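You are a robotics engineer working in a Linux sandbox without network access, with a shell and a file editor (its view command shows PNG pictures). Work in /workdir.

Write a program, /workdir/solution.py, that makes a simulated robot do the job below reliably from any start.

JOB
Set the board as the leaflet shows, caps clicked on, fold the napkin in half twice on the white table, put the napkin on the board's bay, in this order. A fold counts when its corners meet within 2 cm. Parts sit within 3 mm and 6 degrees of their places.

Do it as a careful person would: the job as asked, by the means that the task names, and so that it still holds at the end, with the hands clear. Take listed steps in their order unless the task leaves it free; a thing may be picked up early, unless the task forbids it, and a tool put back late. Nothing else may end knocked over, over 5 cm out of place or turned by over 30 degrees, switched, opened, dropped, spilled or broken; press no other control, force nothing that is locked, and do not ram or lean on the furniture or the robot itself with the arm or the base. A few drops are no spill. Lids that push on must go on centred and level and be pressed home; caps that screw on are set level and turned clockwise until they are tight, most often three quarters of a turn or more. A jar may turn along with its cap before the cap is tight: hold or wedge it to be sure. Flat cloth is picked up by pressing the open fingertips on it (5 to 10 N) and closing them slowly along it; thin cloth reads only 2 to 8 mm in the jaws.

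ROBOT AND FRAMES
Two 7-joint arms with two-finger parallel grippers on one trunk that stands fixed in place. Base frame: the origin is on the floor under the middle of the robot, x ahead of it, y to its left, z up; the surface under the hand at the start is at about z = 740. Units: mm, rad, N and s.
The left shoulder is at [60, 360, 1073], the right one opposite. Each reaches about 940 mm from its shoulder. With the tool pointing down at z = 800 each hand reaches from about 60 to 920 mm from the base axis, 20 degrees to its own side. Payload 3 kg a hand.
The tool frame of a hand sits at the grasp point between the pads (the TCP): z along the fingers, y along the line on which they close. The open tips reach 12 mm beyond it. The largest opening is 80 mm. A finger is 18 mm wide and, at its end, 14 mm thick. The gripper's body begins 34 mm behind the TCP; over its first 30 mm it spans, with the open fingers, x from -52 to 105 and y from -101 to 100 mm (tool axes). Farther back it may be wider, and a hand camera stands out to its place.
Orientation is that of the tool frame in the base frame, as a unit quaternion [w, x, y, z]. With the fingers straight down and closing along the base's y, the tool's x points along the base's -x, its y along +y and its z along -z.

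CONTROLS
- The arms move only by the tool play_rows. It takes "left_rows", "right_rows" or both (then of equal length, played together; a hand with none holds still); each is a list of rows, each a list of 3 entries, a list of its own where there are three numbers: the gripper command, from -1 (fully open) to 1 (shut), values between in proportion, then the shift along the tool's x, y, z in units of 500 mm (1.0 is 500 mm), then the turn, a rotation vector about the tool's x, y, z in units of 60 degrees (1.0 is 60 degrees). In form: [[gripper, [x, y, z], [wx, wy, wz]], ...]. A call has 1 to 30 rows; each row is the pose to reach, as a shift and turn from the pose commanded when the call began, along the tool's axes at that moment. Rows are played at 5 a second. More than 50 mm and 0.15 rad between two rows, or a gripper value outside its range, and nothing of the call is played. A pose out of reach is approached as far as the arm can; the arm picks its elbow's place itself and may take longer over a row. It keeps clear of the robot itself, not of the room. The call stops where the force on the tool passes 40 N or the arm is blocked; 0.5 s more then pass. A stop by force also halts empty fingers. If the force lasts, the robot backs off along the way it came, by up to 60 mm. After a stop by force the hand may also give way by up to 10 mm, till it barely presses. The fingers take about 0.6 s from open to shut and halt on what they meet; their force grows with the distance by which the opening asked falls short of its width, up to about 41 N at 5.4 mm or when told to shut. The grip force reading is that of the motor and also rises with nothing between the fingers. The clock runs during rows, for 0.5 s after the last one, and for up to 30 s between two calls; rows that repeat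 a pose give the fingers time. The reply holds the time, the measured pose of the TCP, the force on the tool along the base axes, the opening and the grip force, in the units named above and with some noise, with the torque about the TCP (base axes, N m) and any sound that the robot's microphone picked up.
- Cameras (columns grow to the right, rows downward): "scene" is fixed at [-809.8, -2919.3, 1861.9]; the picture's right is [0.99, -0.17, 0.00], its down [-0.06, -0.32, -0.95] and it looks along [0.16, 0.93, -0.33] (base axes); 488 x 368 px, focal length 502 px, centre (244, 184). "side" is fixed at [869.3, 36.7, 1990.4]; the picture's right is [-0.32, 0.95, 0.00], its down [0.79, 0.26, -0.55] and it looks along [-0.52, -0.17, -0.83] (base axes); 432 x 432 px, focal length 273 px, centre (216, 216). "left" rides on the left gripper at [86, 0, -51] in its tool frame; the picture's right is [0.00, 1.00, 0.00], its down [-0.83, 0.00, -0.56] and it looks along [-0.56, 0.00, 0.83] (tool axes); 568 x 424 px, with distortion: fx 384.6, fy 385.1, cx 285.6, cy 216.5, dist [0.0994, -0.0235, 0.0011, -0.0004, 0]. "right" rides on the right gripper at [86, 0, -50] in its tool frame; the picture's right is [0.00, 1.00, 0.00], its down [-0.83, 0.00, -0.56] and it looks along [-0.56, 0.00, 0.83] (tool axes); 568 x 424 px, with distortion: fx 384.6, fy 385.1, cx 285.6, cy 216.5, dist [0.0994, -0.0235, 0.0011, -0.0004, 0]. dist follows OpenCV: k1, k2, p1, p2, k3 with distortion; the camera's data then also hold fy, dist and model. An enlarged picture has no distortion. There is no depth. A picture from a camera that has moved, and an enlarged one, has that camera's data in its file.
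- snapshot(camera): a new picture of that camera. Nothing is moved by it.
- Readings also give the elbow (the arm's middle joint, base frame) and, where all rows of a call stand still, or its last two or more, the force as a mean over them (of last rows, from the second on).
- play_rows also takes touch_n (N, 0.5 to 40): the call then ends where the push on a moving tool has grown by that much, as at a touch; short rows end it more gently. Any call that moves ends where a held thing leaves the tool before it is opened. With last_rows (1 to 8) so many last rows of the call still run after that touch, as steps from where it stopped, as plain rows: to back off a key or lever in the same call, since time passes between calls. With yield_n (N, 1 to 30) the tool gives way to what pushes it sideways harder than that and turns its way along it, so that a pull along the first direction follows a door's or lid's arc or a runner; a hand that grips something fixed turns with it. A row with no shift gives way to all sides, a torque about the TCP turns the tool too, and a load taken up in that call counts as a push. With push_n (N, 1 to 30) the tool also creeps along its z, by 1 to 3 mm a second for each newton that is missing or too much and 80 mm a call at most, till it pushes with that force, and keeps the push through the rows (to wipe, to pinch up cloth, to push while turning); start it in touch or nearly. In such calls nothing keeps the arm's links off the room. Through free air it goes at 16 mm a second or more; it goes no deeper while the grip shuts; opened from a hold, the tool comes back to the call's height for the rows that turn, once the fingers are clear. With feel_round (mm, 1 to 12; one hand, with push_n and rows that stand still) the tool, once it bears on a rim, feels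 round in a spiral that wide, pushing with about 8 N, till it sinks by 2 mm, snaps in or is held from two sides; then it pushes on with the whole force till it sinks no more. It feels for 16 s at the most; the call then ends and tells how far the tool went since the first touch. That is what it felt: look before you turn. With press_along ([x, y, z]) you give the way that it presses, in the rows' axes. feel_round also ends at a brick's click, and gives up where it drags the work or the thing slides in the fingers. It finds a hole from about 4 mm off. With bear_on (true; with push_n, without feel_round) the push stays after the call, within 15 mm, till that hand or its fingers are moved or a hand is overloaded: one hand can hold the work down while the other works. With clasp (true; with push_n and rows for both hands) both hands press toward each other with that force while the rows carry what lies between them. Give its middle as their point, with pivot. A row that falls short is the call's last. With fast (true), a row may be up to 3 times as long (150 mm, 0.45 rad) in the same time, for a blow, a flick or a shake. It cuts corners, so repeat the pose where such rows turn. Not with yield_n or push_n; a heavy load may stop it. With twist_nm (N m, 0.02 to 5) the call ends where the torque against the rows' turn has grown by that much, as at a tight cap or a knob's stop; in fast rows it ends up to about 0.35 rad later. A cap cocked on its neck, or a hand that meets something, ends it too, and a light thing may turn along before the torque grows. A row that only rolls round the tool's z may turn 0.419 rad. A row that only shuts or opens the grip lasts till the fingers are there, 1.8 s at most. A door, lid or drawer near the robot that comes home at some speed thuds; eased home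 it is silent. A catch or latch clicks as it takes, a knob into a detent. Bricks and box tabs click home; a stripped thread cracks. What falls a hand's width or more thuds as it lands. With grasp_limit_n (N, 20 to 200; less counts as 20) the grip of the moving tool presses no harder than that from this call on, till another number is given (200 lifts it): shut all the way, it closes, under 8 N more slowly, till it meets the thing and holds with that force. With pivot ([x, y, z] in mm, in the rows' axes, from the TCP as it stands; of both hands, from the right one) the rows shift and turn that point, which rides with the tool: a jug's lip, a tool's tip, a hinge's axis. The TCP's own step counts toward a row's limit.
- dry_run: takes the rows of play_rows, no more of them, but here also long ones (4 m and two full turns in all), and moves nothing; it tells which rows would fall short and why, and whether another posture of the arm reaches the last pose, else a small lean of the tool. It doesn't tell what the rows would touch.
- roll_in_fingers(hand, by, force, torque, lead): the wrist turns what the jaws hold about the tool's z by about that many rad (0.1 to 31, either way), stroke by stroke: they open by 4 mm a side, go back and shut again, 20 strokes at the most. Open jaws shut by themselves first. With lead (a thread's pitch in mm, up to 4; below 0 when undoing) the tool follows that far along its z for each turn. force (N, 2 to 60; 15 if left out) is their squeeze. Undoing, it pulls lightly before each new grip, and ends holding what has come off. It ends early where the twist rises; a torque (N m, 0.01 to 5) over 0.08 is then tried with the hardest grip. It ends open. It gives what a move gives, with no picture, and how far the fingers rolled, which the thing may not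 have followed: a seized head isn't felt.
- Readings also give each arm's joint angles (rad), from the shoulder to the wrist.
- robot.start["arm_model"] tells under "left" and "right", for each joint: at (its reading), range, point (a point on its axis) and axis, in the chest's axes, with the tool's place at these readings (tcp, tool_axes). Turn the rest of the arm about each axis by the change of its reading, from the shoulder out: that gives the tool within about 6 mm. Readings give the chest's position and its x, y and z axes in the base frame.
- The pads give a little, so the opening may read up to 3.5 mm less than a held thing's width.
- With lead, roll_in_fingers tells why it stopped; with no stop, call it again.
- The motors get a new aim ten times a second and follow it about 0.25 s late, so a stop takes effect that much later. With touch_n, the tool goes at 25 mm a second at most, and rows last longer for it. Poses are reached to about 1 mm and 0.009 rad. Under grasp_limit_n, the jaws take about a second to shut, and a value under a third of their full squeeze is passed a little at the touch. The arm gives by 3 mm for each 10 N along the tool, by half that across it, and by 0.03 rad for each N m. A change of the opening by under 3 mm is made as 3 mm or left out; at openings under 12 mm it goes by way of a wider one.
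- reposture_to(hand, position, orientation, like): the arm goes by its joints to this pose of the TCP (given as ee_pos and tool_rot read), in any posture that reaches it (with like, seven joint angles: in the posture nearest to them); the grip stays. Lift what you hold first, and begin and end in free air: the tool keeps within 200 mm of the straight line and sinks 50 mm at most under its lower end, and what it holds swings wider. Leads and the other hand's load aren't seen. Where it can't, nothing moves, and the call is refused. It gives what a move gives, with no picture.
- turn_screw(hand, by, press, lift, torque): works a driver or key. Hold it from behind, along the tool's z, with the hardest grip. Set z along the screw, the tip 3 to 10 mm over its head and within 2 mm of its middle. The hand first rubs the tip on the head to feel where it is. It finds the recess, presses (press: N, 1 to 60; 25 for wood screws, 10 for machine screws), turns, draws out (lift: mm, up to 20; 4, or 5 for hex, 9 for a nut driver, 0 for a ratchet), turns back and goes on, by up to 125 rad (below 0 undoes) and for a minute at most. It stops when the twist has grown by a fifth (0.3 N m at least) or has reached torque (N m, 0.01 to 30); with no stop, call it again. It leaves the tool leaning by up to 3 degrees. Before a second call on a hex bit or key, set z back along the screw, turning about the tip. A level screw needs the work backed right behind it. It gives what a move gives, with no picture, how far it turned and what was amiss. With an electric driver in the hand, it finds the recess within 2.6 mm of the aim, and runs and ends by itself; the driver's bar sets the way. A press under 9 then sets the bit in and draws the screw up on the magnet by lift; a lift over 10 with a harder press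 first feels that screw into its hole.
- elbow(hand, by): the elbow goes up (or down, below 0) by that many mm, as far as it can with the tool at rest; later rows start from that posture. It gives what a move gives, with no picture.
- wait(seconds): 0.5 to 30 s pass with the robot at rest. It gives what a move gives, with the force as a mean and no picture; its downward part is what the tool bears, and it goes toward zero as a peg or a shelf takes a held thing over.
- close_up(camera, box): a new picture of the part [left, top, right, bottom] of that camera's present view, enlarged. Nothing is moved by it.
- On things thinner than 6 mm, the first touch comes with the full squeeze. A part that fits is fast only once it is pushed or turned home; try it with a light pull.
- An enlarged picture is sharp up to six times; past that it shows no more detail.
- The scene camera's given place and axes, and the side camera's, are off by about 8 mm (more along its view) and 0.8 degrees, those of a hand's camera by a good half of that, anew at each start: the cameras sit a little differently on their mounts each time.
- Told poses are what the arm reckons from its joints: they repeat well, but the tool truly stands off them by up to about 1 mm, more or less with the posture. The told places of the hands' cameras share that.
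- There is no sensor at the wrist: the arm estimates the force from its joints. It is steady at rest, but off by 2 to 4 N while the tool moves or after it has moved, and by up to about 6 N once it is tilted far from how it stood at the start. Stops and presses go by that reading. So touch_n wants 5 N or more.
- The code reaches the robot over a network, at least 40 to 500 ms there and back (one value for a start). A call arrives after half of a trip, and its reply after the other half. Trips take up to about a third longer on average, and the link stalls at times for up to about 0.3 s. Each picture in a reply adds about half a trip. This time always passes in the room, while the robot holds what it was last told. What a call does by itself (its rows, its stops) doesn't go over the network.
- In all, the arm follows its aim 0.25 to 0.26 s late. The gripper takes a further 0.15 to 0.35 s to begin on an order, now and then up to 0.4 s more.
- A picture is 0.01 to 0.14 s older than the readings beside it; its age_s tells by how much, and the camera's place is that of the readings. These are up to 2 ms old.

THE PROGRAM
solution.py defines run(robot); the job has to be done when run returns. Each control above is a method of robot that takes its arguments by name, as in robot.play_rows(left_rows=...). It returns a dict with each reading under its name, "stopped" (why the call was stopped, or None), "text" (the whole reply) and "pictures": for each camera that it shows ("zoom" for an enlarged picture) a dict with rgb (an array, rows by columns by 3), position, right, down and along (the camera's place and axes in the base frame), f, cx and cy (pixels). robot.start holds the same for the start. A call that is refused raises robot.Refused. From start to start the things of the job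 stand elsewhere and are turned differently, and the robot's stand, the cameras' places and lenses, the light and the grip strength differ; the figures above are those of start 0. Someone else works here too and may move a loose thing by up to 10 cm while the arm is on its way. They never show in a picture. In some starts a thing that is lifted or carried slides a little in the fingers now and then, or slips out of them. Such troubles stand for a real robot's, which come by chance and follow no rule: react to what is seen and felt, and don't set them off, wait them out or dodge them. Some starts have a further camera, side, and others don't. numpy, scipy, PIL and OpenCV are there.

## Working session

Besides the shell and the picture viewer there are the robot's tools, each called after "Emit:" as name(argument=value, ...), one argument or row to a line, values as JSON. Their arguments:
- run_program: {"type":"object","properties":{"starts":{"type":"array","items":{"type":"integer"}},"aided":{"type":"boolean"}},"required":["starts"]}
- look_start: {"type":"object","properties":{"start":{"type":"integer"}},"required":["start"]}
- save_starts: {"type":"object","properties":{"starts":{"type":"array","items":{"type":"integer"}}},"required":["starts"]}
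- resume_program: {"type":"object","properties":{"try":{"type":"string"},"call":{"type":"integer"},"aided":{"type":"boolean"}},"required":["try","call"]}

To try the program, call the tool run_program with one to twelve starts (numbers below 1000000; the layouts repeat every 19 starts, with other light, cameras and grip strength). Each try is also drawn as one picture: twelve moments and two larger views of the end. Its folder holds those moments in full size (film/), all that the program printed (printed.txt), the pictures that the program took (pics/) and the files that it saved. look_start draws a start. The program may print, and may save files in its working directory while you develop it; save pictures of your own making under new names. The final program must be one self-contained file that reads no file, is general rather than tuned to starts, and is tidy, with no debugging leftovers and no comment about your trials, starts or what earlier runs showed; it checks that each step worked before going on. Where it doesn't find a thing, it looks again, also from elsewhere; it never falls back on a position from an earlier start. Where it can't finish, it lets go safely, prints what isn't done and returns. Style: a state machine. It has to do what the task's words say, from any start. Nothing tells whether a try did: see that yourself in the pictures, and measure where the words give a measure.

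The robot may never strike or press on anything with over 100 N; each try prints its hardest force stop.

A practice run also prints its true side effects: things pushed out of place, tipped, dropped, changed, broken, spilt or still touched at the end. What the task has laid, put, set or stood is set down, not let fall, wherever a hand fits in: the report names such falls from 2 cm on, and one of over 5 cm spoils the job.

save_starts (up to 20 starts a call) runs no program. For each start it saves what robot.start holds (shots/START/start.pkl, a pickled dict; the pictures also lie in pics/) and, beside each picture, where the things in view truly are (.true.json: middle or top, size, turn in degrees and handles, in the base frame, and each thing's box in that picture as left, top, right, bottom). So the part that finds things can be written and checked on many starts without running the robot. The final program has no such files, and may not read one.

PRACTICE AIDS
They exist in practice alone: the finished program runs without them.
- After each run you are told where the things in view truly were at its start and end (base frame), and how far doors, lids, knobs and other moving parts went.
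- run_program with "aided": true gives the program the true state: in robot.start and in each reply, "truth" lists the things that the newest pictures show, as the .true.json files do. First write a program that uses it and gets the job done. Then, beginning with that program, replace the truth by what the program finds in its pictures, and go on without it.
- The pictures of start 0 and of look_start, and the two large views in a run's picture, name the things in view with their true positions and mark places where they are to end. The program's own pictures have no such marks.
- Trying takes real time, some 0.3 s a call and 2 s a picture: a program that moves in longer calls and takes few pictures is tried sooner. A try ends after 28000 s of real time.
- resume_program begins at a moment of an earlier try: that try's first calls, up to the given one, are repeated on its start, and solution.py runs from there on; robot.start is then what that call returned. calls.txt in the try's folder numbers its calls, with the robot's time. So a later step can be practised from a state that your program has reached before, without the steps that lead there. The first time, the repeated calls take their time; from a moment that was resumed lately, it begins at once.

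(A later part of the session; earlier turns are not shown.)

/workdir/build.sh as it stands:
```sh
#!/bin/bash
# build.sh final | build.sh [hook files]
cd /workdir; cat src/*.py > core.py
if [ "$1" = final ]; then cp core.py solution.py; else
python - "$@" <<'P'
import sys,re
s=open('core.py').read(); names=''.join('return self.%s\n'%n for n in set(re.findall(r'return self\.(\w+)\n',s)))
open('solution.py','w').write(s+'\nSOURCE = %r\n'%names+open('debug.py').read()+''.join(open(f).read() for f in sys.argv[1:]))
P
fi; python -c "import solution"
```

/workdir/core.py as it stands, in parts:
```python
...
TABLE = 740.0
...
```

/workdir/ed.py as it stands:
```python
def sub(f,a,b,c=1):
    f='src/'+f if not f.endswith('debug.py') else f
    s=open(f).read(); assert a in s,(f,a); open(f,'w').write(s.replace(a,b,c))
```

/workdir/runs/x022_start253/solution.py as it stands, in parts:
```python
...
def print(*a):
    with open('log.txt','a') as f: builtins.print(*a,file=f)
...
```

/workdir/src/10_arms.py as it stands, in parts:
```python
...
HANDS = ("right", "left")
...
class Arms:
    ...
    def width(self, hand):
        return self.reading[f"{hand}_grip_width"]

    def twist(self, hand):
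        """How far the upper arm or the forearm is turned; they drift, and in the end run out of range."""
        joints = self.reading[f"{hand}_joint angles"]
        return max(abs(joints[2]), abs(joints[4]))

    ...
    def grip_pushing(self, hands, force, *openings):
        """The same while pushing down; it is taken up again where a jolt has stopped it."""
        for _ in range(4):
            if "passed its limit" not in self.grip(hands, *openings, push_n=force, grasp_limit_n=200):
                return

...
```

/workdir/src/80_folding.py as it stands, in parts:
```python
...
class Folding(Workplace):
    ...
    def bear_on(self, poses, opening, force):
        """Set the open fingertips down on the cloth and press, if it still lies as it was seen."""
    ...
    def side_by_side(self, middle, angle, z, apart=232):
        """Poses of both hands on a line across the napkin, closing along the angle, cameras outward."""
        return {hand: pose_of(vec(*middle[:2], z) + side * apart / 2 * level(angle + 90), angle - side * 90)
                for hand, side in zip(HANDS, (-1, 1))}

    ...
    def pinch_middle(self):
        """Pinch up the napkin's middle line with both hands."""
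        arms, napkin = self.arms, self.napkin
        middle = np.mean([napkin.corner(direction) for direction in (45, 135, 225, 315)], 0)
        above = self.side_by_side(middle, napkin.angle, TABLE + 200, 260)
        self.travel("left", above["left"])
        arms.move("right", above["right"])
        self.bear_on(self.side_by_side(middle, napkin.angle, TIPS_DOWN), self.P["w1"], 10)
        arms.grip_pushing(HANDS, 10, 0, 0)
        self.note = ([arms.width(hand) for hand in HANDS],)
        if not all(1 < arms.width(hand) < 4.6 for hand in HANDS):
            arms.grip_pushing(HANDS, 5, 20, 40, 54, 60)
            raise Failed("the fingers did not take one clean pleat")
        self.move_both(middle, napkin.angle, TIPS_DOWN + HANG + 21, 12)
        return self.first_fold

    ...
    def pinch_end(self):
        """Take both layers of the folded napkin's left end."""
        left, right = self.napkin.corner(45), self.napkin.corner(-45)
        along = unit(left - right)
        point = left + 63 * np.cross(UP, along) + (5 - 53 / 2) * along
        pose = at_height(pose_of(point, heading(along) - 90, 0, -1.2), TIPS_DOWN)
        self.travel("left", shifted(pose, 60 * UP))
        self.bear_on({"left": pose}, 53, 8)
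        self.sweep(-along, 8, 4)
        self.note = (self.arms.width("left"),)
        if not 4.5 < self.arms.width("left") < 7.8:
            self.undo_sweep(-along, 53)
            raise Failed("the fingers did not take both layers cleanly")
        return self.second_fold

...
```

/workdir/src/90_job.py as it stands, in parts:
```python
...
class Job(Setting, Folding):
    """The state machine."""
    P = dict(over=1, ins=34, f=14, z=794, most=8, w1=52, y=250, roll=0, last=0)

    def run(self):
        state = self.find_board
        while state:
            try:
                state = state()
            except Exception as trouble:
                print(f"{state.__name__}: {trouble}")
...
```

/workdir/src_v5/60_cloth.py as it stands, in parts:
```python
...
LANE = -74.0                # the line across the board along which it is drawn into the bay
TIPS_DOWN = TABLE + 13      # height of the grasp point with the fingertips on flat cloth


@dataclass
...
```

```bash
cd /workdir; ls -d runs/041* runs/040*| tr '\n' ' '; python - <<'E'
from ed import sub
sub('10_arms.py','''    def twist(self, hand):''','''    def squeeze(self, hand):
        return self.reading[f"{hand}_gripper_force"]

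    def twist(self, hand):''')
sub('80_folding.py','''        self.bear_on(self.side_by_side(middle, napkin.angle, TIPS_DOWN), self.P["w1"], 10)
        arms.grip_pushing(HANDS, 10, 0, 0)
        self.note = ([arms.width(hand) for hand in HANDS],)
        if not all(1 < arms.width(hand) < 4.6 for hand in HANDS):
''','''        self.tries["pleat"] += 1
        opening, thickest = PLEAT_TRIES[min(self.tries["pleat"], len(PLEAT_TRIES)) - 1]
        self.bear_on(self.side_by_side(middle, napkin.angle, TIPS_DOWN), self.P.get("w1", opening), 10)
        arms.grip_pushing(HANDS, 10, 0, 0)
        self.note = ([arms.width(hand) for hand in HANDS],)
        if not (1 < arms.width("right") < thickest and 1 < arms.width("left") < 4.6):
''')
sub('80_folding.py','''        self.note = (self.arms.width("left"),)
        if not 4.5 < self.arms.width("left") < 7.8:''','''        self.note = (self.arms.width("left"),)
        if not 3 < self.arms.width("left") < 7.8 or self.arms.squeeze("left") < 1.5:''')
sub('60_cloth.py','''TIPS_DOWN = TABLE + 13      # height of the grasp point with the fingertips on flat cloth
''','''TIPS_DOWN = TABLE + 13      # height of the grasp point with the fingertips on flat cloth
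PLEAT_TRIES = [(48, 3.3), (52, 3.3), (46, 3.3), (50, 4.6)]      # opening to start from, thickest pleat to accept
''')
sub('90_job.py','P = dict(over=1, ins=34, f=14, z=794, most=8, w1=52, y=250, roll=0, last=0)','P = dict(over=5, ins=33, f=14, z=794, most=10, y=250, roll=0, last=6)')
E
cat src/75_setting.py
```

```text
runs/040_start762 runs/040_start763 runs/040_start765 runs/040_start767 runs/040_start768 runs/040_start769 runs/040_start770 runs/040_start772 runs/040_start773 runs/040_start775 runs/040_start776 runs/040_start778 runs/041_start760 runs/041_start761 runs/041_start763 runs/041_start764 runs/041_start766 runs/041_start768 runs/041_start769 runs/041_start771 runs/041_start772 runs/041_start773 runs/041_start775 runs/041_start776 # ---------------------------------------------------------------- setting the board

RETRY_OFFSETS = [(0, 0), (0, 0), (-1.3, 0), (1.3, 0), (0, 1.3), (0, -1.3)]     # ahead of the hand, and to its left


@dataclass
class Plan:
    """How one hand takes a part and where it sets it down."""
    hand: str
    pick: np.ndarray
    put: np.ndarray
    goal: Place
    final: bool
    cost: float


def tilt_for(held, axis, yaw):
    """The tilt of the hand at which what it holds has that axis."""
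    return (np.degrees(np.arctan2(-held.axis[0], -held.axis[2]) - np.arctan2(axis @ level(yaw), axis[2])) + 180) % 360 - 180


def tips_depth(tilt):
    """How far the fingertips reach below the grasp point."""
    return 12 * np.cos(np.radians(tilt)) + 9 * abs(np.sin(np.radians(tilt)))


def in_tool_axes(place, pose):
    return Place((place.foot - pose[:3]) @ axes_of(pose), place.axis @ axes_of(pose))


def in_base_axes(held, pose):
    return Place(pose[:3] + axes_of(pose) @ held.foot, axes_of(pose) @ held.axis)


def pose_for(held, goal, yaw):
    """The pose of the hand that brings what it holds to the goal."""
    pose = pose_of(goal.foot, yaw, tilt_for(held, goal.axis, yaw))
    return shifted(pose, -axes_of(pose) @ held.foot)


class Setting(Workplace):
    """The states that put the parts in their places."""

    def __init__(self, robot):
        super().__init__(robot)
        self.part = None
        self.plan = None
        self.origin = None      # where the part was taken from
        self.gripped = None     # the place of the part in the tool's axes as it was taken
        self.held = None        # the same as it is now
        self.doubtful = {"stopper", "cap"}      # parts of which it is not sure which way up they are
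        self.guesses = []       # where the search has already thought to see the missing part
        self.trust = 0.0        # the evidence for the way in which the cap is taken to point

    def search(self):
        """Look closely for a missing part, standing or lying: first where it was last, then all over."""
        part = self.part
        spots = [on_board(self.board, x, y) for x in (150, -80) for y in (-170, 40, 250, 460)]
        if part.name in self.lost:
            last = self.lost[part.name]
            spots = [last] + sorted(spots, key=lambda spot: norm(spot[:2] - last[:2]))
        others = [obstacle for name, place in self.places.items() for obstacle in part_obstacles(PARTS[name], place)]
        for near in spots:
            hand = nearer_hand(near)
            views = [self.look(hand, near, 330, arm_heading(hand, near) + angle) for angle in (-35, 35)]
            found = []
            for score, place in scan(views, self.whites[hand], part, self.board, near, 140):
                middle = place.point(part.height / 2)
                score -= 0.06 * sum(norm(middle - guess) < 20 for guess in self.guesses)
                free = all(obstacle.gaps(middle)[0] > 5 for obstacle in others)
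                if free and not any(self.taken(view, part, place) for view in views):
                    found.append((score, place))
            score, place = max(found, key=lambda guess: guess[0], default=(0, None))
            if score > 0.22:
                self.guesses.append(place.point(part.height / 2))
                self.note = (score, place.point(part.height / 2), place.axis)
                self.places[part.name] = place
                return self.examine
        self.guesses = []
        raise Failed(f"the {part.name} is nowhere to be seen")

    def examine(self):
        """Look at a part closely from two sides, to tell whether it stands, lies or is upside down."""
        part, believed = self.part, self.places[self.part.name]
        middle = believed.point(part.height / 2)
        options = []
        for hand in HANDS:
            poses = [pose_of(middle + (90 + part.height) * UP - 45 * level(yaw), yaw, tilt)
                     for yaw in free_yaws(hand, middle)[::2] for tilt in (0, 15, 30)]
            poses = self.ranked(hand, poses, OPEN, self.obstacles(), apart=65)
            options.append((sum(cost - 100 for cost, _ in poses), hand, [pose for _, pose in poses]))
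        _, hand, poses = min(options, key=lambda option: option[0])
        self.doubtful.discard(part.name)
        self.trust = 0.0
        if poses:
            views = [self.look_from(hand, pose) for pose in poses]
            found = scan(views, self.whites[hand], part, self.board, middle, 12 + part.height / 2)
            self.note = tuple(x for score, place in found[:3] for x in (score, place.point(part.height / 2), place.axis))
            if not found or found[0][0] < 0.18:
                self.lose(part, self.lost.get(part.name, middle))
                raise Failed(f"the {part.name} is not where it was seen")
            self.places[part.name] = max(found, key=lambda guess: guess[0] + 0.025 * guess[1].axis @ believed.axis)[1]
        return self.choose

    def pick_pose(self, part, yaw, tilt):
        """The pose in which the fingers hold the part where it is; they close across a leaning one."""
        place = self.places[part.name]
        if abs(place.axis[2]) < 0.99:
            yaw += (heading(place.axis) - yaw + 90) % 180 - 90
        point = place.point(part.grip_height if place.axis[2] > -0.9 else part.height / 3)
        return pose_of(vec(*point[:2], max(point[2], ground(self.board, point) + tips_depth(tilt) + 2.5)), yaw, tilt)

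    def ranked(self, hand, poses, opening, obstacles, apart=50):
        """Of poses to come straight down to, the best few that differ, with their costs."""
        if not poses:
            return []
        gaps = clearance(carried(hand_points(opening), poses), obstacles)
        costs = np.maximum(0, 16 - gaps) ** 2 / 6
        for i, pose in enumerate(poses):
            costs[i] += abs(pose[3] - arm_heading(hand, pose)) / 15
            costs[i] += max(strain(hand, shifted(pose, z * UP), 30) for z in (0, 100)) / 3
        best = []
        for i in np.argsort(costs):
            if gaps[i] > 2.5 and strain(hand, poses[i], 0) == 0 and all(abs(poses[i][3] - p[3]) > apart for _, p in best):
                best.append((costs[i], poses[i]))
        return best[:2]

    def picks(self, hand, part, obstacles):
        """The ways in which a hand can take a part, with their costs."""
        place = self.places[part.name]
        yaws = free_yaws(hand, place.foot)
        for tilt in (0, 7, 14, 21, 27, 34, -10, -20, -30, -39) if place.upright else range(-60, 31, 5):
            poses = [self.pick_pose(part, yaw, tilt) for yaw in (yaws if abs(place.axis[2]) >= 0.99 else yaws[::9])]
            poses = [pose for pose in poses if yaws[0] <= pose[3] <= yaws[-1]]
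            yield from self.ranked(hand, poses, min(OPEN, part.grip_width + 16), obstacles)

    def effort(self, part, seated=()):
        """About what it costs to take a part, once some others are seated."""
        obstacles, least = self.obstacles(part.name, seated), np.inf
        for cost, _ in (pick for hand in HANDS for pick in self.picks(hand, part, obstacles)):
            least = min(least, cost)
            if least < 20:
                break
        return least

    def waiting(self):
        return [part for part in PARTS.values() if part.name not in self.home]

    def next_part(self):
        """The next part of the leaflet; but first one that is missing, or that the others are about to shut in."""
        waiting = self.waiting()
        missing = [part for part in waiting if part.name not in self.places]
        if missing:
            return missing[0]
        for i, part in enumerate(waiting):
            later = self.effort(part, waiting[:i])
            if later > 30 and self.effort(part) < later - 10:
                return part
        return waiting[0]

    def free_spots(self):
        """Spots in the bay where the part can be set aside."""
        spots = [on_board(self.board, x, y, BAY_FLOOR) for x, y in BAY_SPOTS]
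        others = [place.foot for name, place in self.places.items() if name != self.part.name]
        return [spot for spot in spots if all(norm((spot - foot)[:2]) > 65 for foot in others)][:2]

    def goals(self):
        """Where the part may be put, as (point, lean of its axis, cost, whether that is its place).

        A part that has to be turned over need not be brought quite upright: its weight does the rest.
        """
        part, place = self.part, self.places[self.part.name]
        spots = self.free_spots()
        here = place.point(part.height / 2)
        here = vec(*here[:2], ground(self.board, here))
        goals = [(self.seat_of(part).foot, 0, 0, True)] * (part is self.waiting()[0])
        if place.upright:
            return goals + [(spot, 0, 22, False) for spot in spots if here[2] != BAY_FLOOR]
        for point, cost in ((here, 20), (spots[0], 25)):
            goals += [(point, lean, cost + abs(lean), False) for lean in part.steady * span(1, 0.25)]
        lying = [(spots[0], 90)] + [(here, 80)] * (max(part.slants) > 10)
        return goals + [(point, sign * lean, cost + lean - 90, False)
                        for point, cost in lying for sign in (-1, 1) for lean in (90, 100, 105, 110)]

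    def put_pose(self, held, point, lean, yaw):
        """The pose that holds the part on a point with that lean; a lying part may have to drop a little."""
        rest = self.part.resting(turn("z", yaw) @ turn("y", lean) @ UP)
        pose = pose_for(held, Place(point + rest.foot, rest.axis), yaw)
        return at_height(pose, max(pose[2], point[2] + tips_depth(pose[4]) + 4)) if abs(lean) >= 90 else pose

    def plans(self, hand):
        part, place = self.part, self.places[self.part.name]
        obstacles, goals = self.obstacles(without=part.name), self.goals()
        for pick_cost, pick in self.picks(hand, part, obstacles):
            held = in_tool_axes(place, pick)
            for point, lean, extra, final in goals:
                slant = self.put_pose(held, point, lean, 0)[4]
                if not (-40 < slant < 28 if final else -62 < slant < 36):
                    continue
                yaws = free_yaws(hand, point)[::1 if final else 3]
                puts = [self.put_pose(held, point, lean, yaw) for yaw in yaws]
                for cost, put in self.ranked(hand, puts, part.grip_width + 10, obstacles):
                    cost += pick_cost + extra + (0.3 if final or place.upright else 0.05) * abs(slant)
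                    yield Plan(hand, pick, put, in_base_axes(held, put), final, cost)

    def feasible(self, plan):
        self.make_room(plan.hand)
        over_pick, over_put = shifted(plan.pick, 80 * UP), shifted(plan.put, (self.part.depth + 30) * UP)
        return self.arms.can_follow(plan.hand, [over_pick, plan.pick, over_pick, over_put, plan.put])

    def choose(self):
        """Take the next part and plan which hand moves it, and how."""
        if not self.surveyed:
            return self.find_board
        if not self.waiting():
            return self.check_board
        self.part = self.next_part()
        if self.part.name not in self.places:
            return self.search
        if self.part.name in self.doubtful:
            return self.examine
        self.tries[self.part.name] += 1
        if self.tries[self.part.name] > 12:
            return self.finish
        plans = sorted((plan for hand in HANDS for plan in self.plans(hand)), key=lambda plan: plan.cost)
        self.plan = next(filter(self.feasible, plans[:25]), None)
        return self.approach if self.plan else self.fetch

    def rough_plans(self, hand):
        """Plans, each with an opening, to take a lying part any way round and lay it in the bay."""
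        part, place = self.part, self.places[self.part.name]
        middle, spot = place.point(part.height / 2), self.free_spots()[0]
        floor = float(ground(self.board, middle))
        obstacles = self.obstacles(without=part.name)
        for yaw in free_yaws(hand, middle)[::2]:
            along = abs(place.axis @ level(yaw + 90))
            opening = part.height * along + 2 * part.radius * np.sqrt(1 - along ** 2) + 9
            picks = [pose_of(vec(*middle[:2], max(middle[2], floor + tips_depth(tilt) + 2.5)), yaw, tilt)
                     for tilt in (0, 12, 24, -12, -24, -36) if opening < OPEN]
            for cost, pick in self.ranked(hand, picks, opening, obstacles):
                puts = [pose_of(spot + (pick[2] - floor) * UP, angle, pick[4]) for angle in free_yaws(hand, spot)[::3]]
                for more, put in self.ranked(hand, puts, OPEN, obstacles)[:1]:
                    goal = in_base_axes(in_tool_axes(place, pick), put)
                    yield Plan(hand, pick, put, goal, False, cost + more + opening / 2), opening

    def fetch(self):
        """Bring an awkwardly lying part to the bay, where there is room to take it properly."""
        part, arms = self.part, self.arms
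        place = self.places[part.name]
        plans = [] if place.upright else [plan for hand in HANDS for plan in self.rough_plans(hand)]
        self.plan, opening = next((plan for plan in sorted(plans, key=lambda plan: plan[0].cost)[:25]
                                   if self.feasible(plan[0])), (None, None))
        if self.plan is None:
            raise Failed(f"no hand gets at the {part.name}")
        hand, pick, put = self.plan.hand, self.plan.pick, self.plan.put
        self.travel(hand, shifted(pick, (2 * part.radius + 20) * UP))
        arms.grip(hand, opening, opening)
        self.lose(part, place.foot)
        if arms.move(hand, pick, step=5, touch_n=8):
            raise Failed(f"the {part.name} is not between the fingers")
        arms.grip(hand, 0, 0, grasp_limit_n=28)
        if arms.width(hand) < 4:
            raise Failed(f"the fingers missed the {part.name}")
        self.held, self.origin = in_tool_axes(place, pick), None
        way = route(hand, pick, shifted(put, 22 * UP), self.bulk(), self.obstacles(without=part.name), 0.8)
        arms.move(hand, *way, step=15)
        arms.move(hand, shifted(put, -2 * UP), step=3, touch_n=6)
        return self.release

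    def refresh(self, part, view, reach):
        """Measure a part's place again; returns whether it is still about there."""
        place = self.places[part.name]
        if abs(place.axis[2]) > 0.99:
            foot, score = fit_place(view, part, place.foot, place.axis, reach)
            axis = place.axis
        else:
            foot, axis, score = fit_pose([view], part, place.foot, place.axis, np.diag([reach, reach, 1]) / 3,
                                         [6 * UP], place.point(part.height / 2))
        self.note = (foot - place.foot, score)
        if score > part.least_match:
            self.places[part.name] = Place(foot, axis)
        return score > part.least_match

    def approach(self):
        """Hover over the part and see whether it is still there."""
        part, hand = self.part, self.plan.hand
        place = self.places[part.name]
        top = max(place.foot[2], place.point(part.height)[2])
        hover = at_height(self.plan.pick, max(top + 70, self.plan.pick[2] + 85))
        view = self.look_from(hand, pose_of(hover[:3], hover[3], max(hover[4], 0)))
        if not self.refresh(part, view, 9.0):
            self.lose(part, place.foot)
            raise Failed(f"the {part.name} is not where it was seen")
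        place = self.places[part.name]
        if part.name == "cap":
            self.trust += right_way_round(view, part, place)
            if self.trust < 0:
                self.trust = -self.trust
                self.places[part.name] = Place(place.point(part.height), -place.axis)
                return self.choose
        self.lost.pop(part.name, None)
        self.travel(hand, hover)
        return self.grasp

    def grasp(self):
        part, hand, arms = self.part, self.plan.hand, self.arms
        pick = self.pick_pose(part, *self.plan.pick[3:5])
        arms.openings[hand] = min(OPEN, part.grip_width + 16)
        arms.move(hand, shifted(pick, 42 * UP), shifted(pick, 42 * UP), step=25)
        place = self.places[part.name]
        there = self.refresh(part, self.view(hand), 3.0)
        pick = self.pick_pose(part, *pick[3:5])
        if not there or arms.move(hand, pick, step=5, touch_n=8):
            self.lose(part, place.foot)
            raise Failed(f"the {part.name} is not under the fingers")
        arms.grip(hand, 0, 0, grasp_limit_n=28)
        self.origin = self.places.pop(part.name)
        held = in_tool_axes(self.origin, arms.pose(hand))
        self.held = self.gripped = Place(held.foot * vec(1, 0, 1), unit(held.axis * vec(1, 0, 1)))
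        if abs(arms.width(hand) + 1.5 - part.grip_width) > 5:
            raise Dropped(f"the fingers missed the {part.name}")
        return self.carry

    def depth(self):
        return self.part.depth if self.plan.final else 0.0

    def over_goal(self, height):
        goal = self.seat_of(self.part) if self.plan.final else self.plan.goal
        return shifted(pose_for(self.held, goal, self.plan.put[3]), height * UP)

    def move_held(self, *poses, **options):
        hand = self.plan.hand
        touched = self.arms.move(hand, *poses, **options)
        if self.arms.width(hand) < self.part.grip_width - 8:
            raise Dropped("it slipped out of the fingers")
        return touched

    def bulk(self):
        """Points on the hand and on the part that it holds, in the tool's axes."""
        ends = [self.held.point(height) + circle(self.held.axis, self.part.radius) for height in (0, self.part.height)]
        return np.concatenate([hand_points(self.arms.width(self.plan.hand)), *ends])

    def carry(self):
        """Carry the part low and gently, so that little can happen to it."""
        hand, self.tries["seat"] = self.plan.hand, 0
        way = route(hand, self.arms.pose(hand), self.over_goal(self.depth() + 22), self.bulk(), self.obstacles(), 0.8)
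        self.move_held(way[0], step=8)
        self.move_held(*way[1:], way[-1], step=20)
        return self.align

    def align(self):
        """Over the seat: measure it, and how the part lies in the fingers, in one picture."""
        part, hand = self.part, self.plan.hand
        self.arms.settle(hand)
        view, now = self.view(hand), self.arms.pose(hand)
        board, _, share = fit_board([view], self.board, reaches=(4, 2, 1))
        if share < 0.4 and self.plan.final and not part.host:
            board, _, share = fit_board([view], self.board)
            if share < 0.3:
                self.surveyed = False
                raise Failed("the board is not where it was")
        self.note = (board - self.board, share)
        if share > 0.4 and self.plan.final:
            self.board = board
        if part.host and self.plan.final:
            note = self.note
            self.refresh(PARTS[part.host], view, 3.0)
            self.note = note + self.note
        self.measure_hold(view, now)
        return self.set_down

    def measure_hold(self, view, now):
        """Find how far the part has slid down in the fingers, then how it is shifted and turned in them."""
        part, place = self.part, in_base_axes(self.gripped, now)
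        drop = np.argmax([fit_place(view, part, place.foot - drop * UP, place.axis, 1.5, 0.25)[1] - 0.05 * (drop > 0)
                          for drop in range(24)])
        side, foot = axes_of(now)[:, 1], place.foot - drop * UP
        ahead = np.cross(side, UP)
        firm, loose = (fit_pose([view], part, foot, place.axis, [along * ahead, 0.8 * side, along * UP],
                                [swing * side, 0.6 * ahead], now[:3]) for along, swing in ((0.25, 0.15), (2, 4)))
        margin = 0.0 if drop > 4 or self.tries["seat"] % 2 else 0.12
        foot, axis, score = loose if loose[2] > firm[2] + margin else firm
        self.note += ('drop', drop, 'firm', (firm[0] - place.foot) @ np.c_[ahead, side, UP], firm[2], 'loose', (loose[0] - place.foot) @ np.c_[ahead, side, UP], np.degrees((loose[1] - place.axis) @ ahead), loose[2])
        if score < 0.12:
            raise Failed(f"the {part.name} has turned in the fingers")
        self.held = in_tool_axes(Place(foot, axis), now)

    def aim(self, height, offset):
        """Come down in short steps to a height over the goal, evening out the arm's errors; tells of a touch."""
        hand = self.plan.hand
        for above, gain in ((12, 1.0), (6, 0.6), (0, 0.5), (0, 0.5), (0, 0.5)):
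            now, goal = self.arms.pose(hand), shifted(self.over_goal(height + above), offset)
            miss = in_base_axes(self.held, goal).foot - in_base_axes(self.held, now).foot
            if norm(miss[:2]) < 0.4 and abs(miss[2]) < 1.5:
                break
            target = goal if gain == 1 else shifted(now, miss * vec(gain, gain, 1))
            if self.move_held(target, target, step=10, touch_n=7):
                return True
        return False

    def set_down(self):
        """Lower the part till it touches; if it has not sunk into its seat, lift it and aim again."""
        part, hand, arms = self.part, self.plan.hand, self.arms
        tries, depth = self.tries["seat"], self.depth()
        offset = turn("z", self.plan.put[3]) @ vec(*RETRY_OFFSETS[tries], 0)
        clicks = arms.clicks
        touched = self.aim(depth + 3, offset)
        if depth > 25 and not touched:
            touched = self.aim(4, offset)
        if not touched:
            now = arms.pose(hand)
            slide = max(0.0, (in_base_axes(self.gripped, now).foot - in_base_axes(self.held, now).foot)[2])
            self.move_held(at_height(now, self.over_goal(-3 - slide)[2]), step=2, touch_n=5.5)
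        self.note = ((arms.pose(hand) - self.over_goal(0))[:3],)
        self.tries["clicked"] = arms.clicks - clicks
        if not self.plan.final or self.has_sunk():
            return self.release
        self.tries["seat"] += 1
        self.move_held(at_height(arms.pose(hand), self.over_goal(depth + 22)[2]), step=6)
        if self.tries["seat"] < len(RETRY_OFFSETS):
            return self.align
        raise Failed(f"the {part.name} does not go into its place")

    def has_sunk(self):
        """Whether the part has touched down in its seat. If the hand is too high, it is on the rim or has slid."""
        part, hand = self.part, self.plan.hand
        now = self.arms.pose(hand)
        short = in_base_axes(self.gripped, now).foot[2] - part.seat_z
        if short < 5:
            return True
        view, place = self.view(hand), in_base_axes(self.held, now)
        inside, on_rim, *elsewhere = (fit_place(view, part, vec(*place.foot[:2], part.seat_z + z), place.axis, 2.4)[1]
                                      for z in (0, min(part.depth, short), *np.arange(short, 4, -2)))
        self.note += ('short', short, inside, on_rim, elsewhere)
        return inside > max(on_rim + 0.04, 0.85 * max(elsewhere), 0.2)

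    def let_go(self, hand, rise):
        self.arms.grip(hand, *[min(OPEN, self.arms.width(hand) + 12)] * 2)
        self.held = None
        self.arms.shift(hand, rise * UP, step=10)

    def release(self):
        part, hand = self.part, self.plan.hand
        place = self.places[part.name] = self.seat_of(part) if self.plan.final else self.plan.goal
        self.lost.pop(part.name, None)
        self.guesses = []
        self.let_go(hand, 42)
        if place.axis[2] > 0.999:
            return self.inspect
        self.doubtful.add(part.name)
        return self.choose

    def inspect(self):
        """See that the part has stayed where it was put."""
        part, hand = self.part, self.plan.hand
        meant = self.places[part.name]
        self.arms.openings[hand] = OPEN
        self.arms.shift(hand, 35 * UP)
        self.arms.settle(hand)
        if not self.refresh(part, self.view(hand), 6.0):
            self.lose(part, meant.foot)
            raise Failed(f"the {part.name} did not stay where it was put")
        miss = norm(self.places[part.name].foot - meant.foot)
        if not self.plan.final or miss > (1.5 if part.name == "carafe" and self.tries[part.name] < 3 else 2.8):
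            return self.choose
        if part.click_force and not self.tries["clicked"]:
            return self.press
        self.home.append(part.name)
        return self.choose

    def press(self):
        """Press the stopper or the cap with the shut fingers till it clicks."""
        part, arms = self.part, self.arms
        tips = self.places[part.name].point(part.height + 12.5)
        options = [(cost + 5 * (hand != self.plan.hand), hand, pose) for hand in HANDS for cost, pose in self.ranked(
            hand, [pose_of(tips, yaw) for yaw in free_yaws(hand, tips)], 0, self.obstacles(without=part.name))]
        if not options:
            raise Failed(f"no hand can press the {part.name}")
        _, hand, pose = min(options, key=lambda option: option[0])
        self.plan.hand, clicks = hand, arms.clicks
        self.travel(hand, shifted(pose, 45 * UP))
        arms.grip(hand, 0, 0)
        arms.move(hand, shifted(pose, 8 * UP), step=10)
        arms.move(hand, shifted(pose, -2 * UP), step=2, touch_n=5.5)
        for force in (part.click_force, part.click_force + 4, 34):
            arms.grip(hand, *[0] * 10, push_n=force)
            if arms.clicks > clicks:
                break
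        arms.shift(hand, (0.55 * force + 30) * UP, step=8)
        if arms.clicks == clicks:
            raise Failed(f"the {part.name} did not click")
        self.tries["clicked"] = 1
        return self.inspect

    def check_board(self):
        """See from above that all parts still stand in their places."""
        middle = on_board(self.board, 95, 0)
        views = [self.look("right", middle, 340, arm_heading("right", middle) + angle) for angle in (-20, 20)]
        hosts = [part.host for part in PARTS.values() if part.click_force]
        self.note = ()
        for part in PARTS.values():
            seat = self.places[part.name].foot
            fits = [fit_place(view, part, seat, reach=5.0) for view in views]
            self.note += (part.name, [[norm(foot - seat), score] for foot, score in fits])
            if part.name not in hosts and not any(norm(foot - seat) < 3.5 and score > 0.2 for foot, score in fits):
                self.home.remove(part.name)
                self.lose(part, seat)
                raise Failed(f"the {part.name} has left its place")
        return self.finish if "napkin" in self.home else self.look_at_napkin

    def put_back(self):
        """Get rid of a part that the fingers still hold: where it came from, or else straight down."""
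        plan, arms = self.plan, self.arms
        if self.origin and plan.goal is not self.origin:
            self.plan = Plan(plan.hand, plan.pick, plan.pick, self.origin, False, 0)
            return self.carry
        self.origin = None
        arms.move(plan.hand, at_height(arms.pose(plan.hand), TABLE + 14), step=5, touch_n=6)
        self.lose(self.part, in_base_axes(self.held, arms.pose(plan.hand)).foot)
        self.let_go(plan.hand, 60)
        return self.choose
```

```bash
cd /workdir; cat > h_var.py <<'E'
BASE = dict()
STARTS = [836 + n for n in (0, 2, 3, 5, 7, 8, 10, 14, 15, 16, 17, 18)]
KINDS = [dict(over=4), dict(over=7), dict(over=4, roll=1.2), dict(over=7, roll=1.2)]
VAR = {s: dict(KINDS[i % 4], mode='full') for i, s in enumerate(STARTS)}
E
./build.sh h_mix.py h_var.py; python -c "
import solution; print(solution.VAR)"
```

```text
{836: {'over': 4, 'mode': 'full'}, 838: {'over': 7, 'mode': 'full'}, 839: {'over': 4, 'roll': 1.2, 'mode': 'full'}, 841: {'over': 7, 'roll': 1.2, 'mode': 'full'}, 843: {'over': 4, 'mode': 'full'}, 844: {'over': 7, 'mode': 'full'}, 846: {'over': 4, 'roll': 1.2, 'mode': 'full'}, 850: {'over': 7, 'roll': 1.2, 'mode': 'full'}, 851: {'over': 4, 'mode': 'full'}, 852: {'over': 7, 'mode': 'full'}, 853: {'over': 4, 'roll': 1.2, 'mode': 'full'}, 854: {'over': 7, 'roll': 1.2, 'mode': 'full'}}
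```

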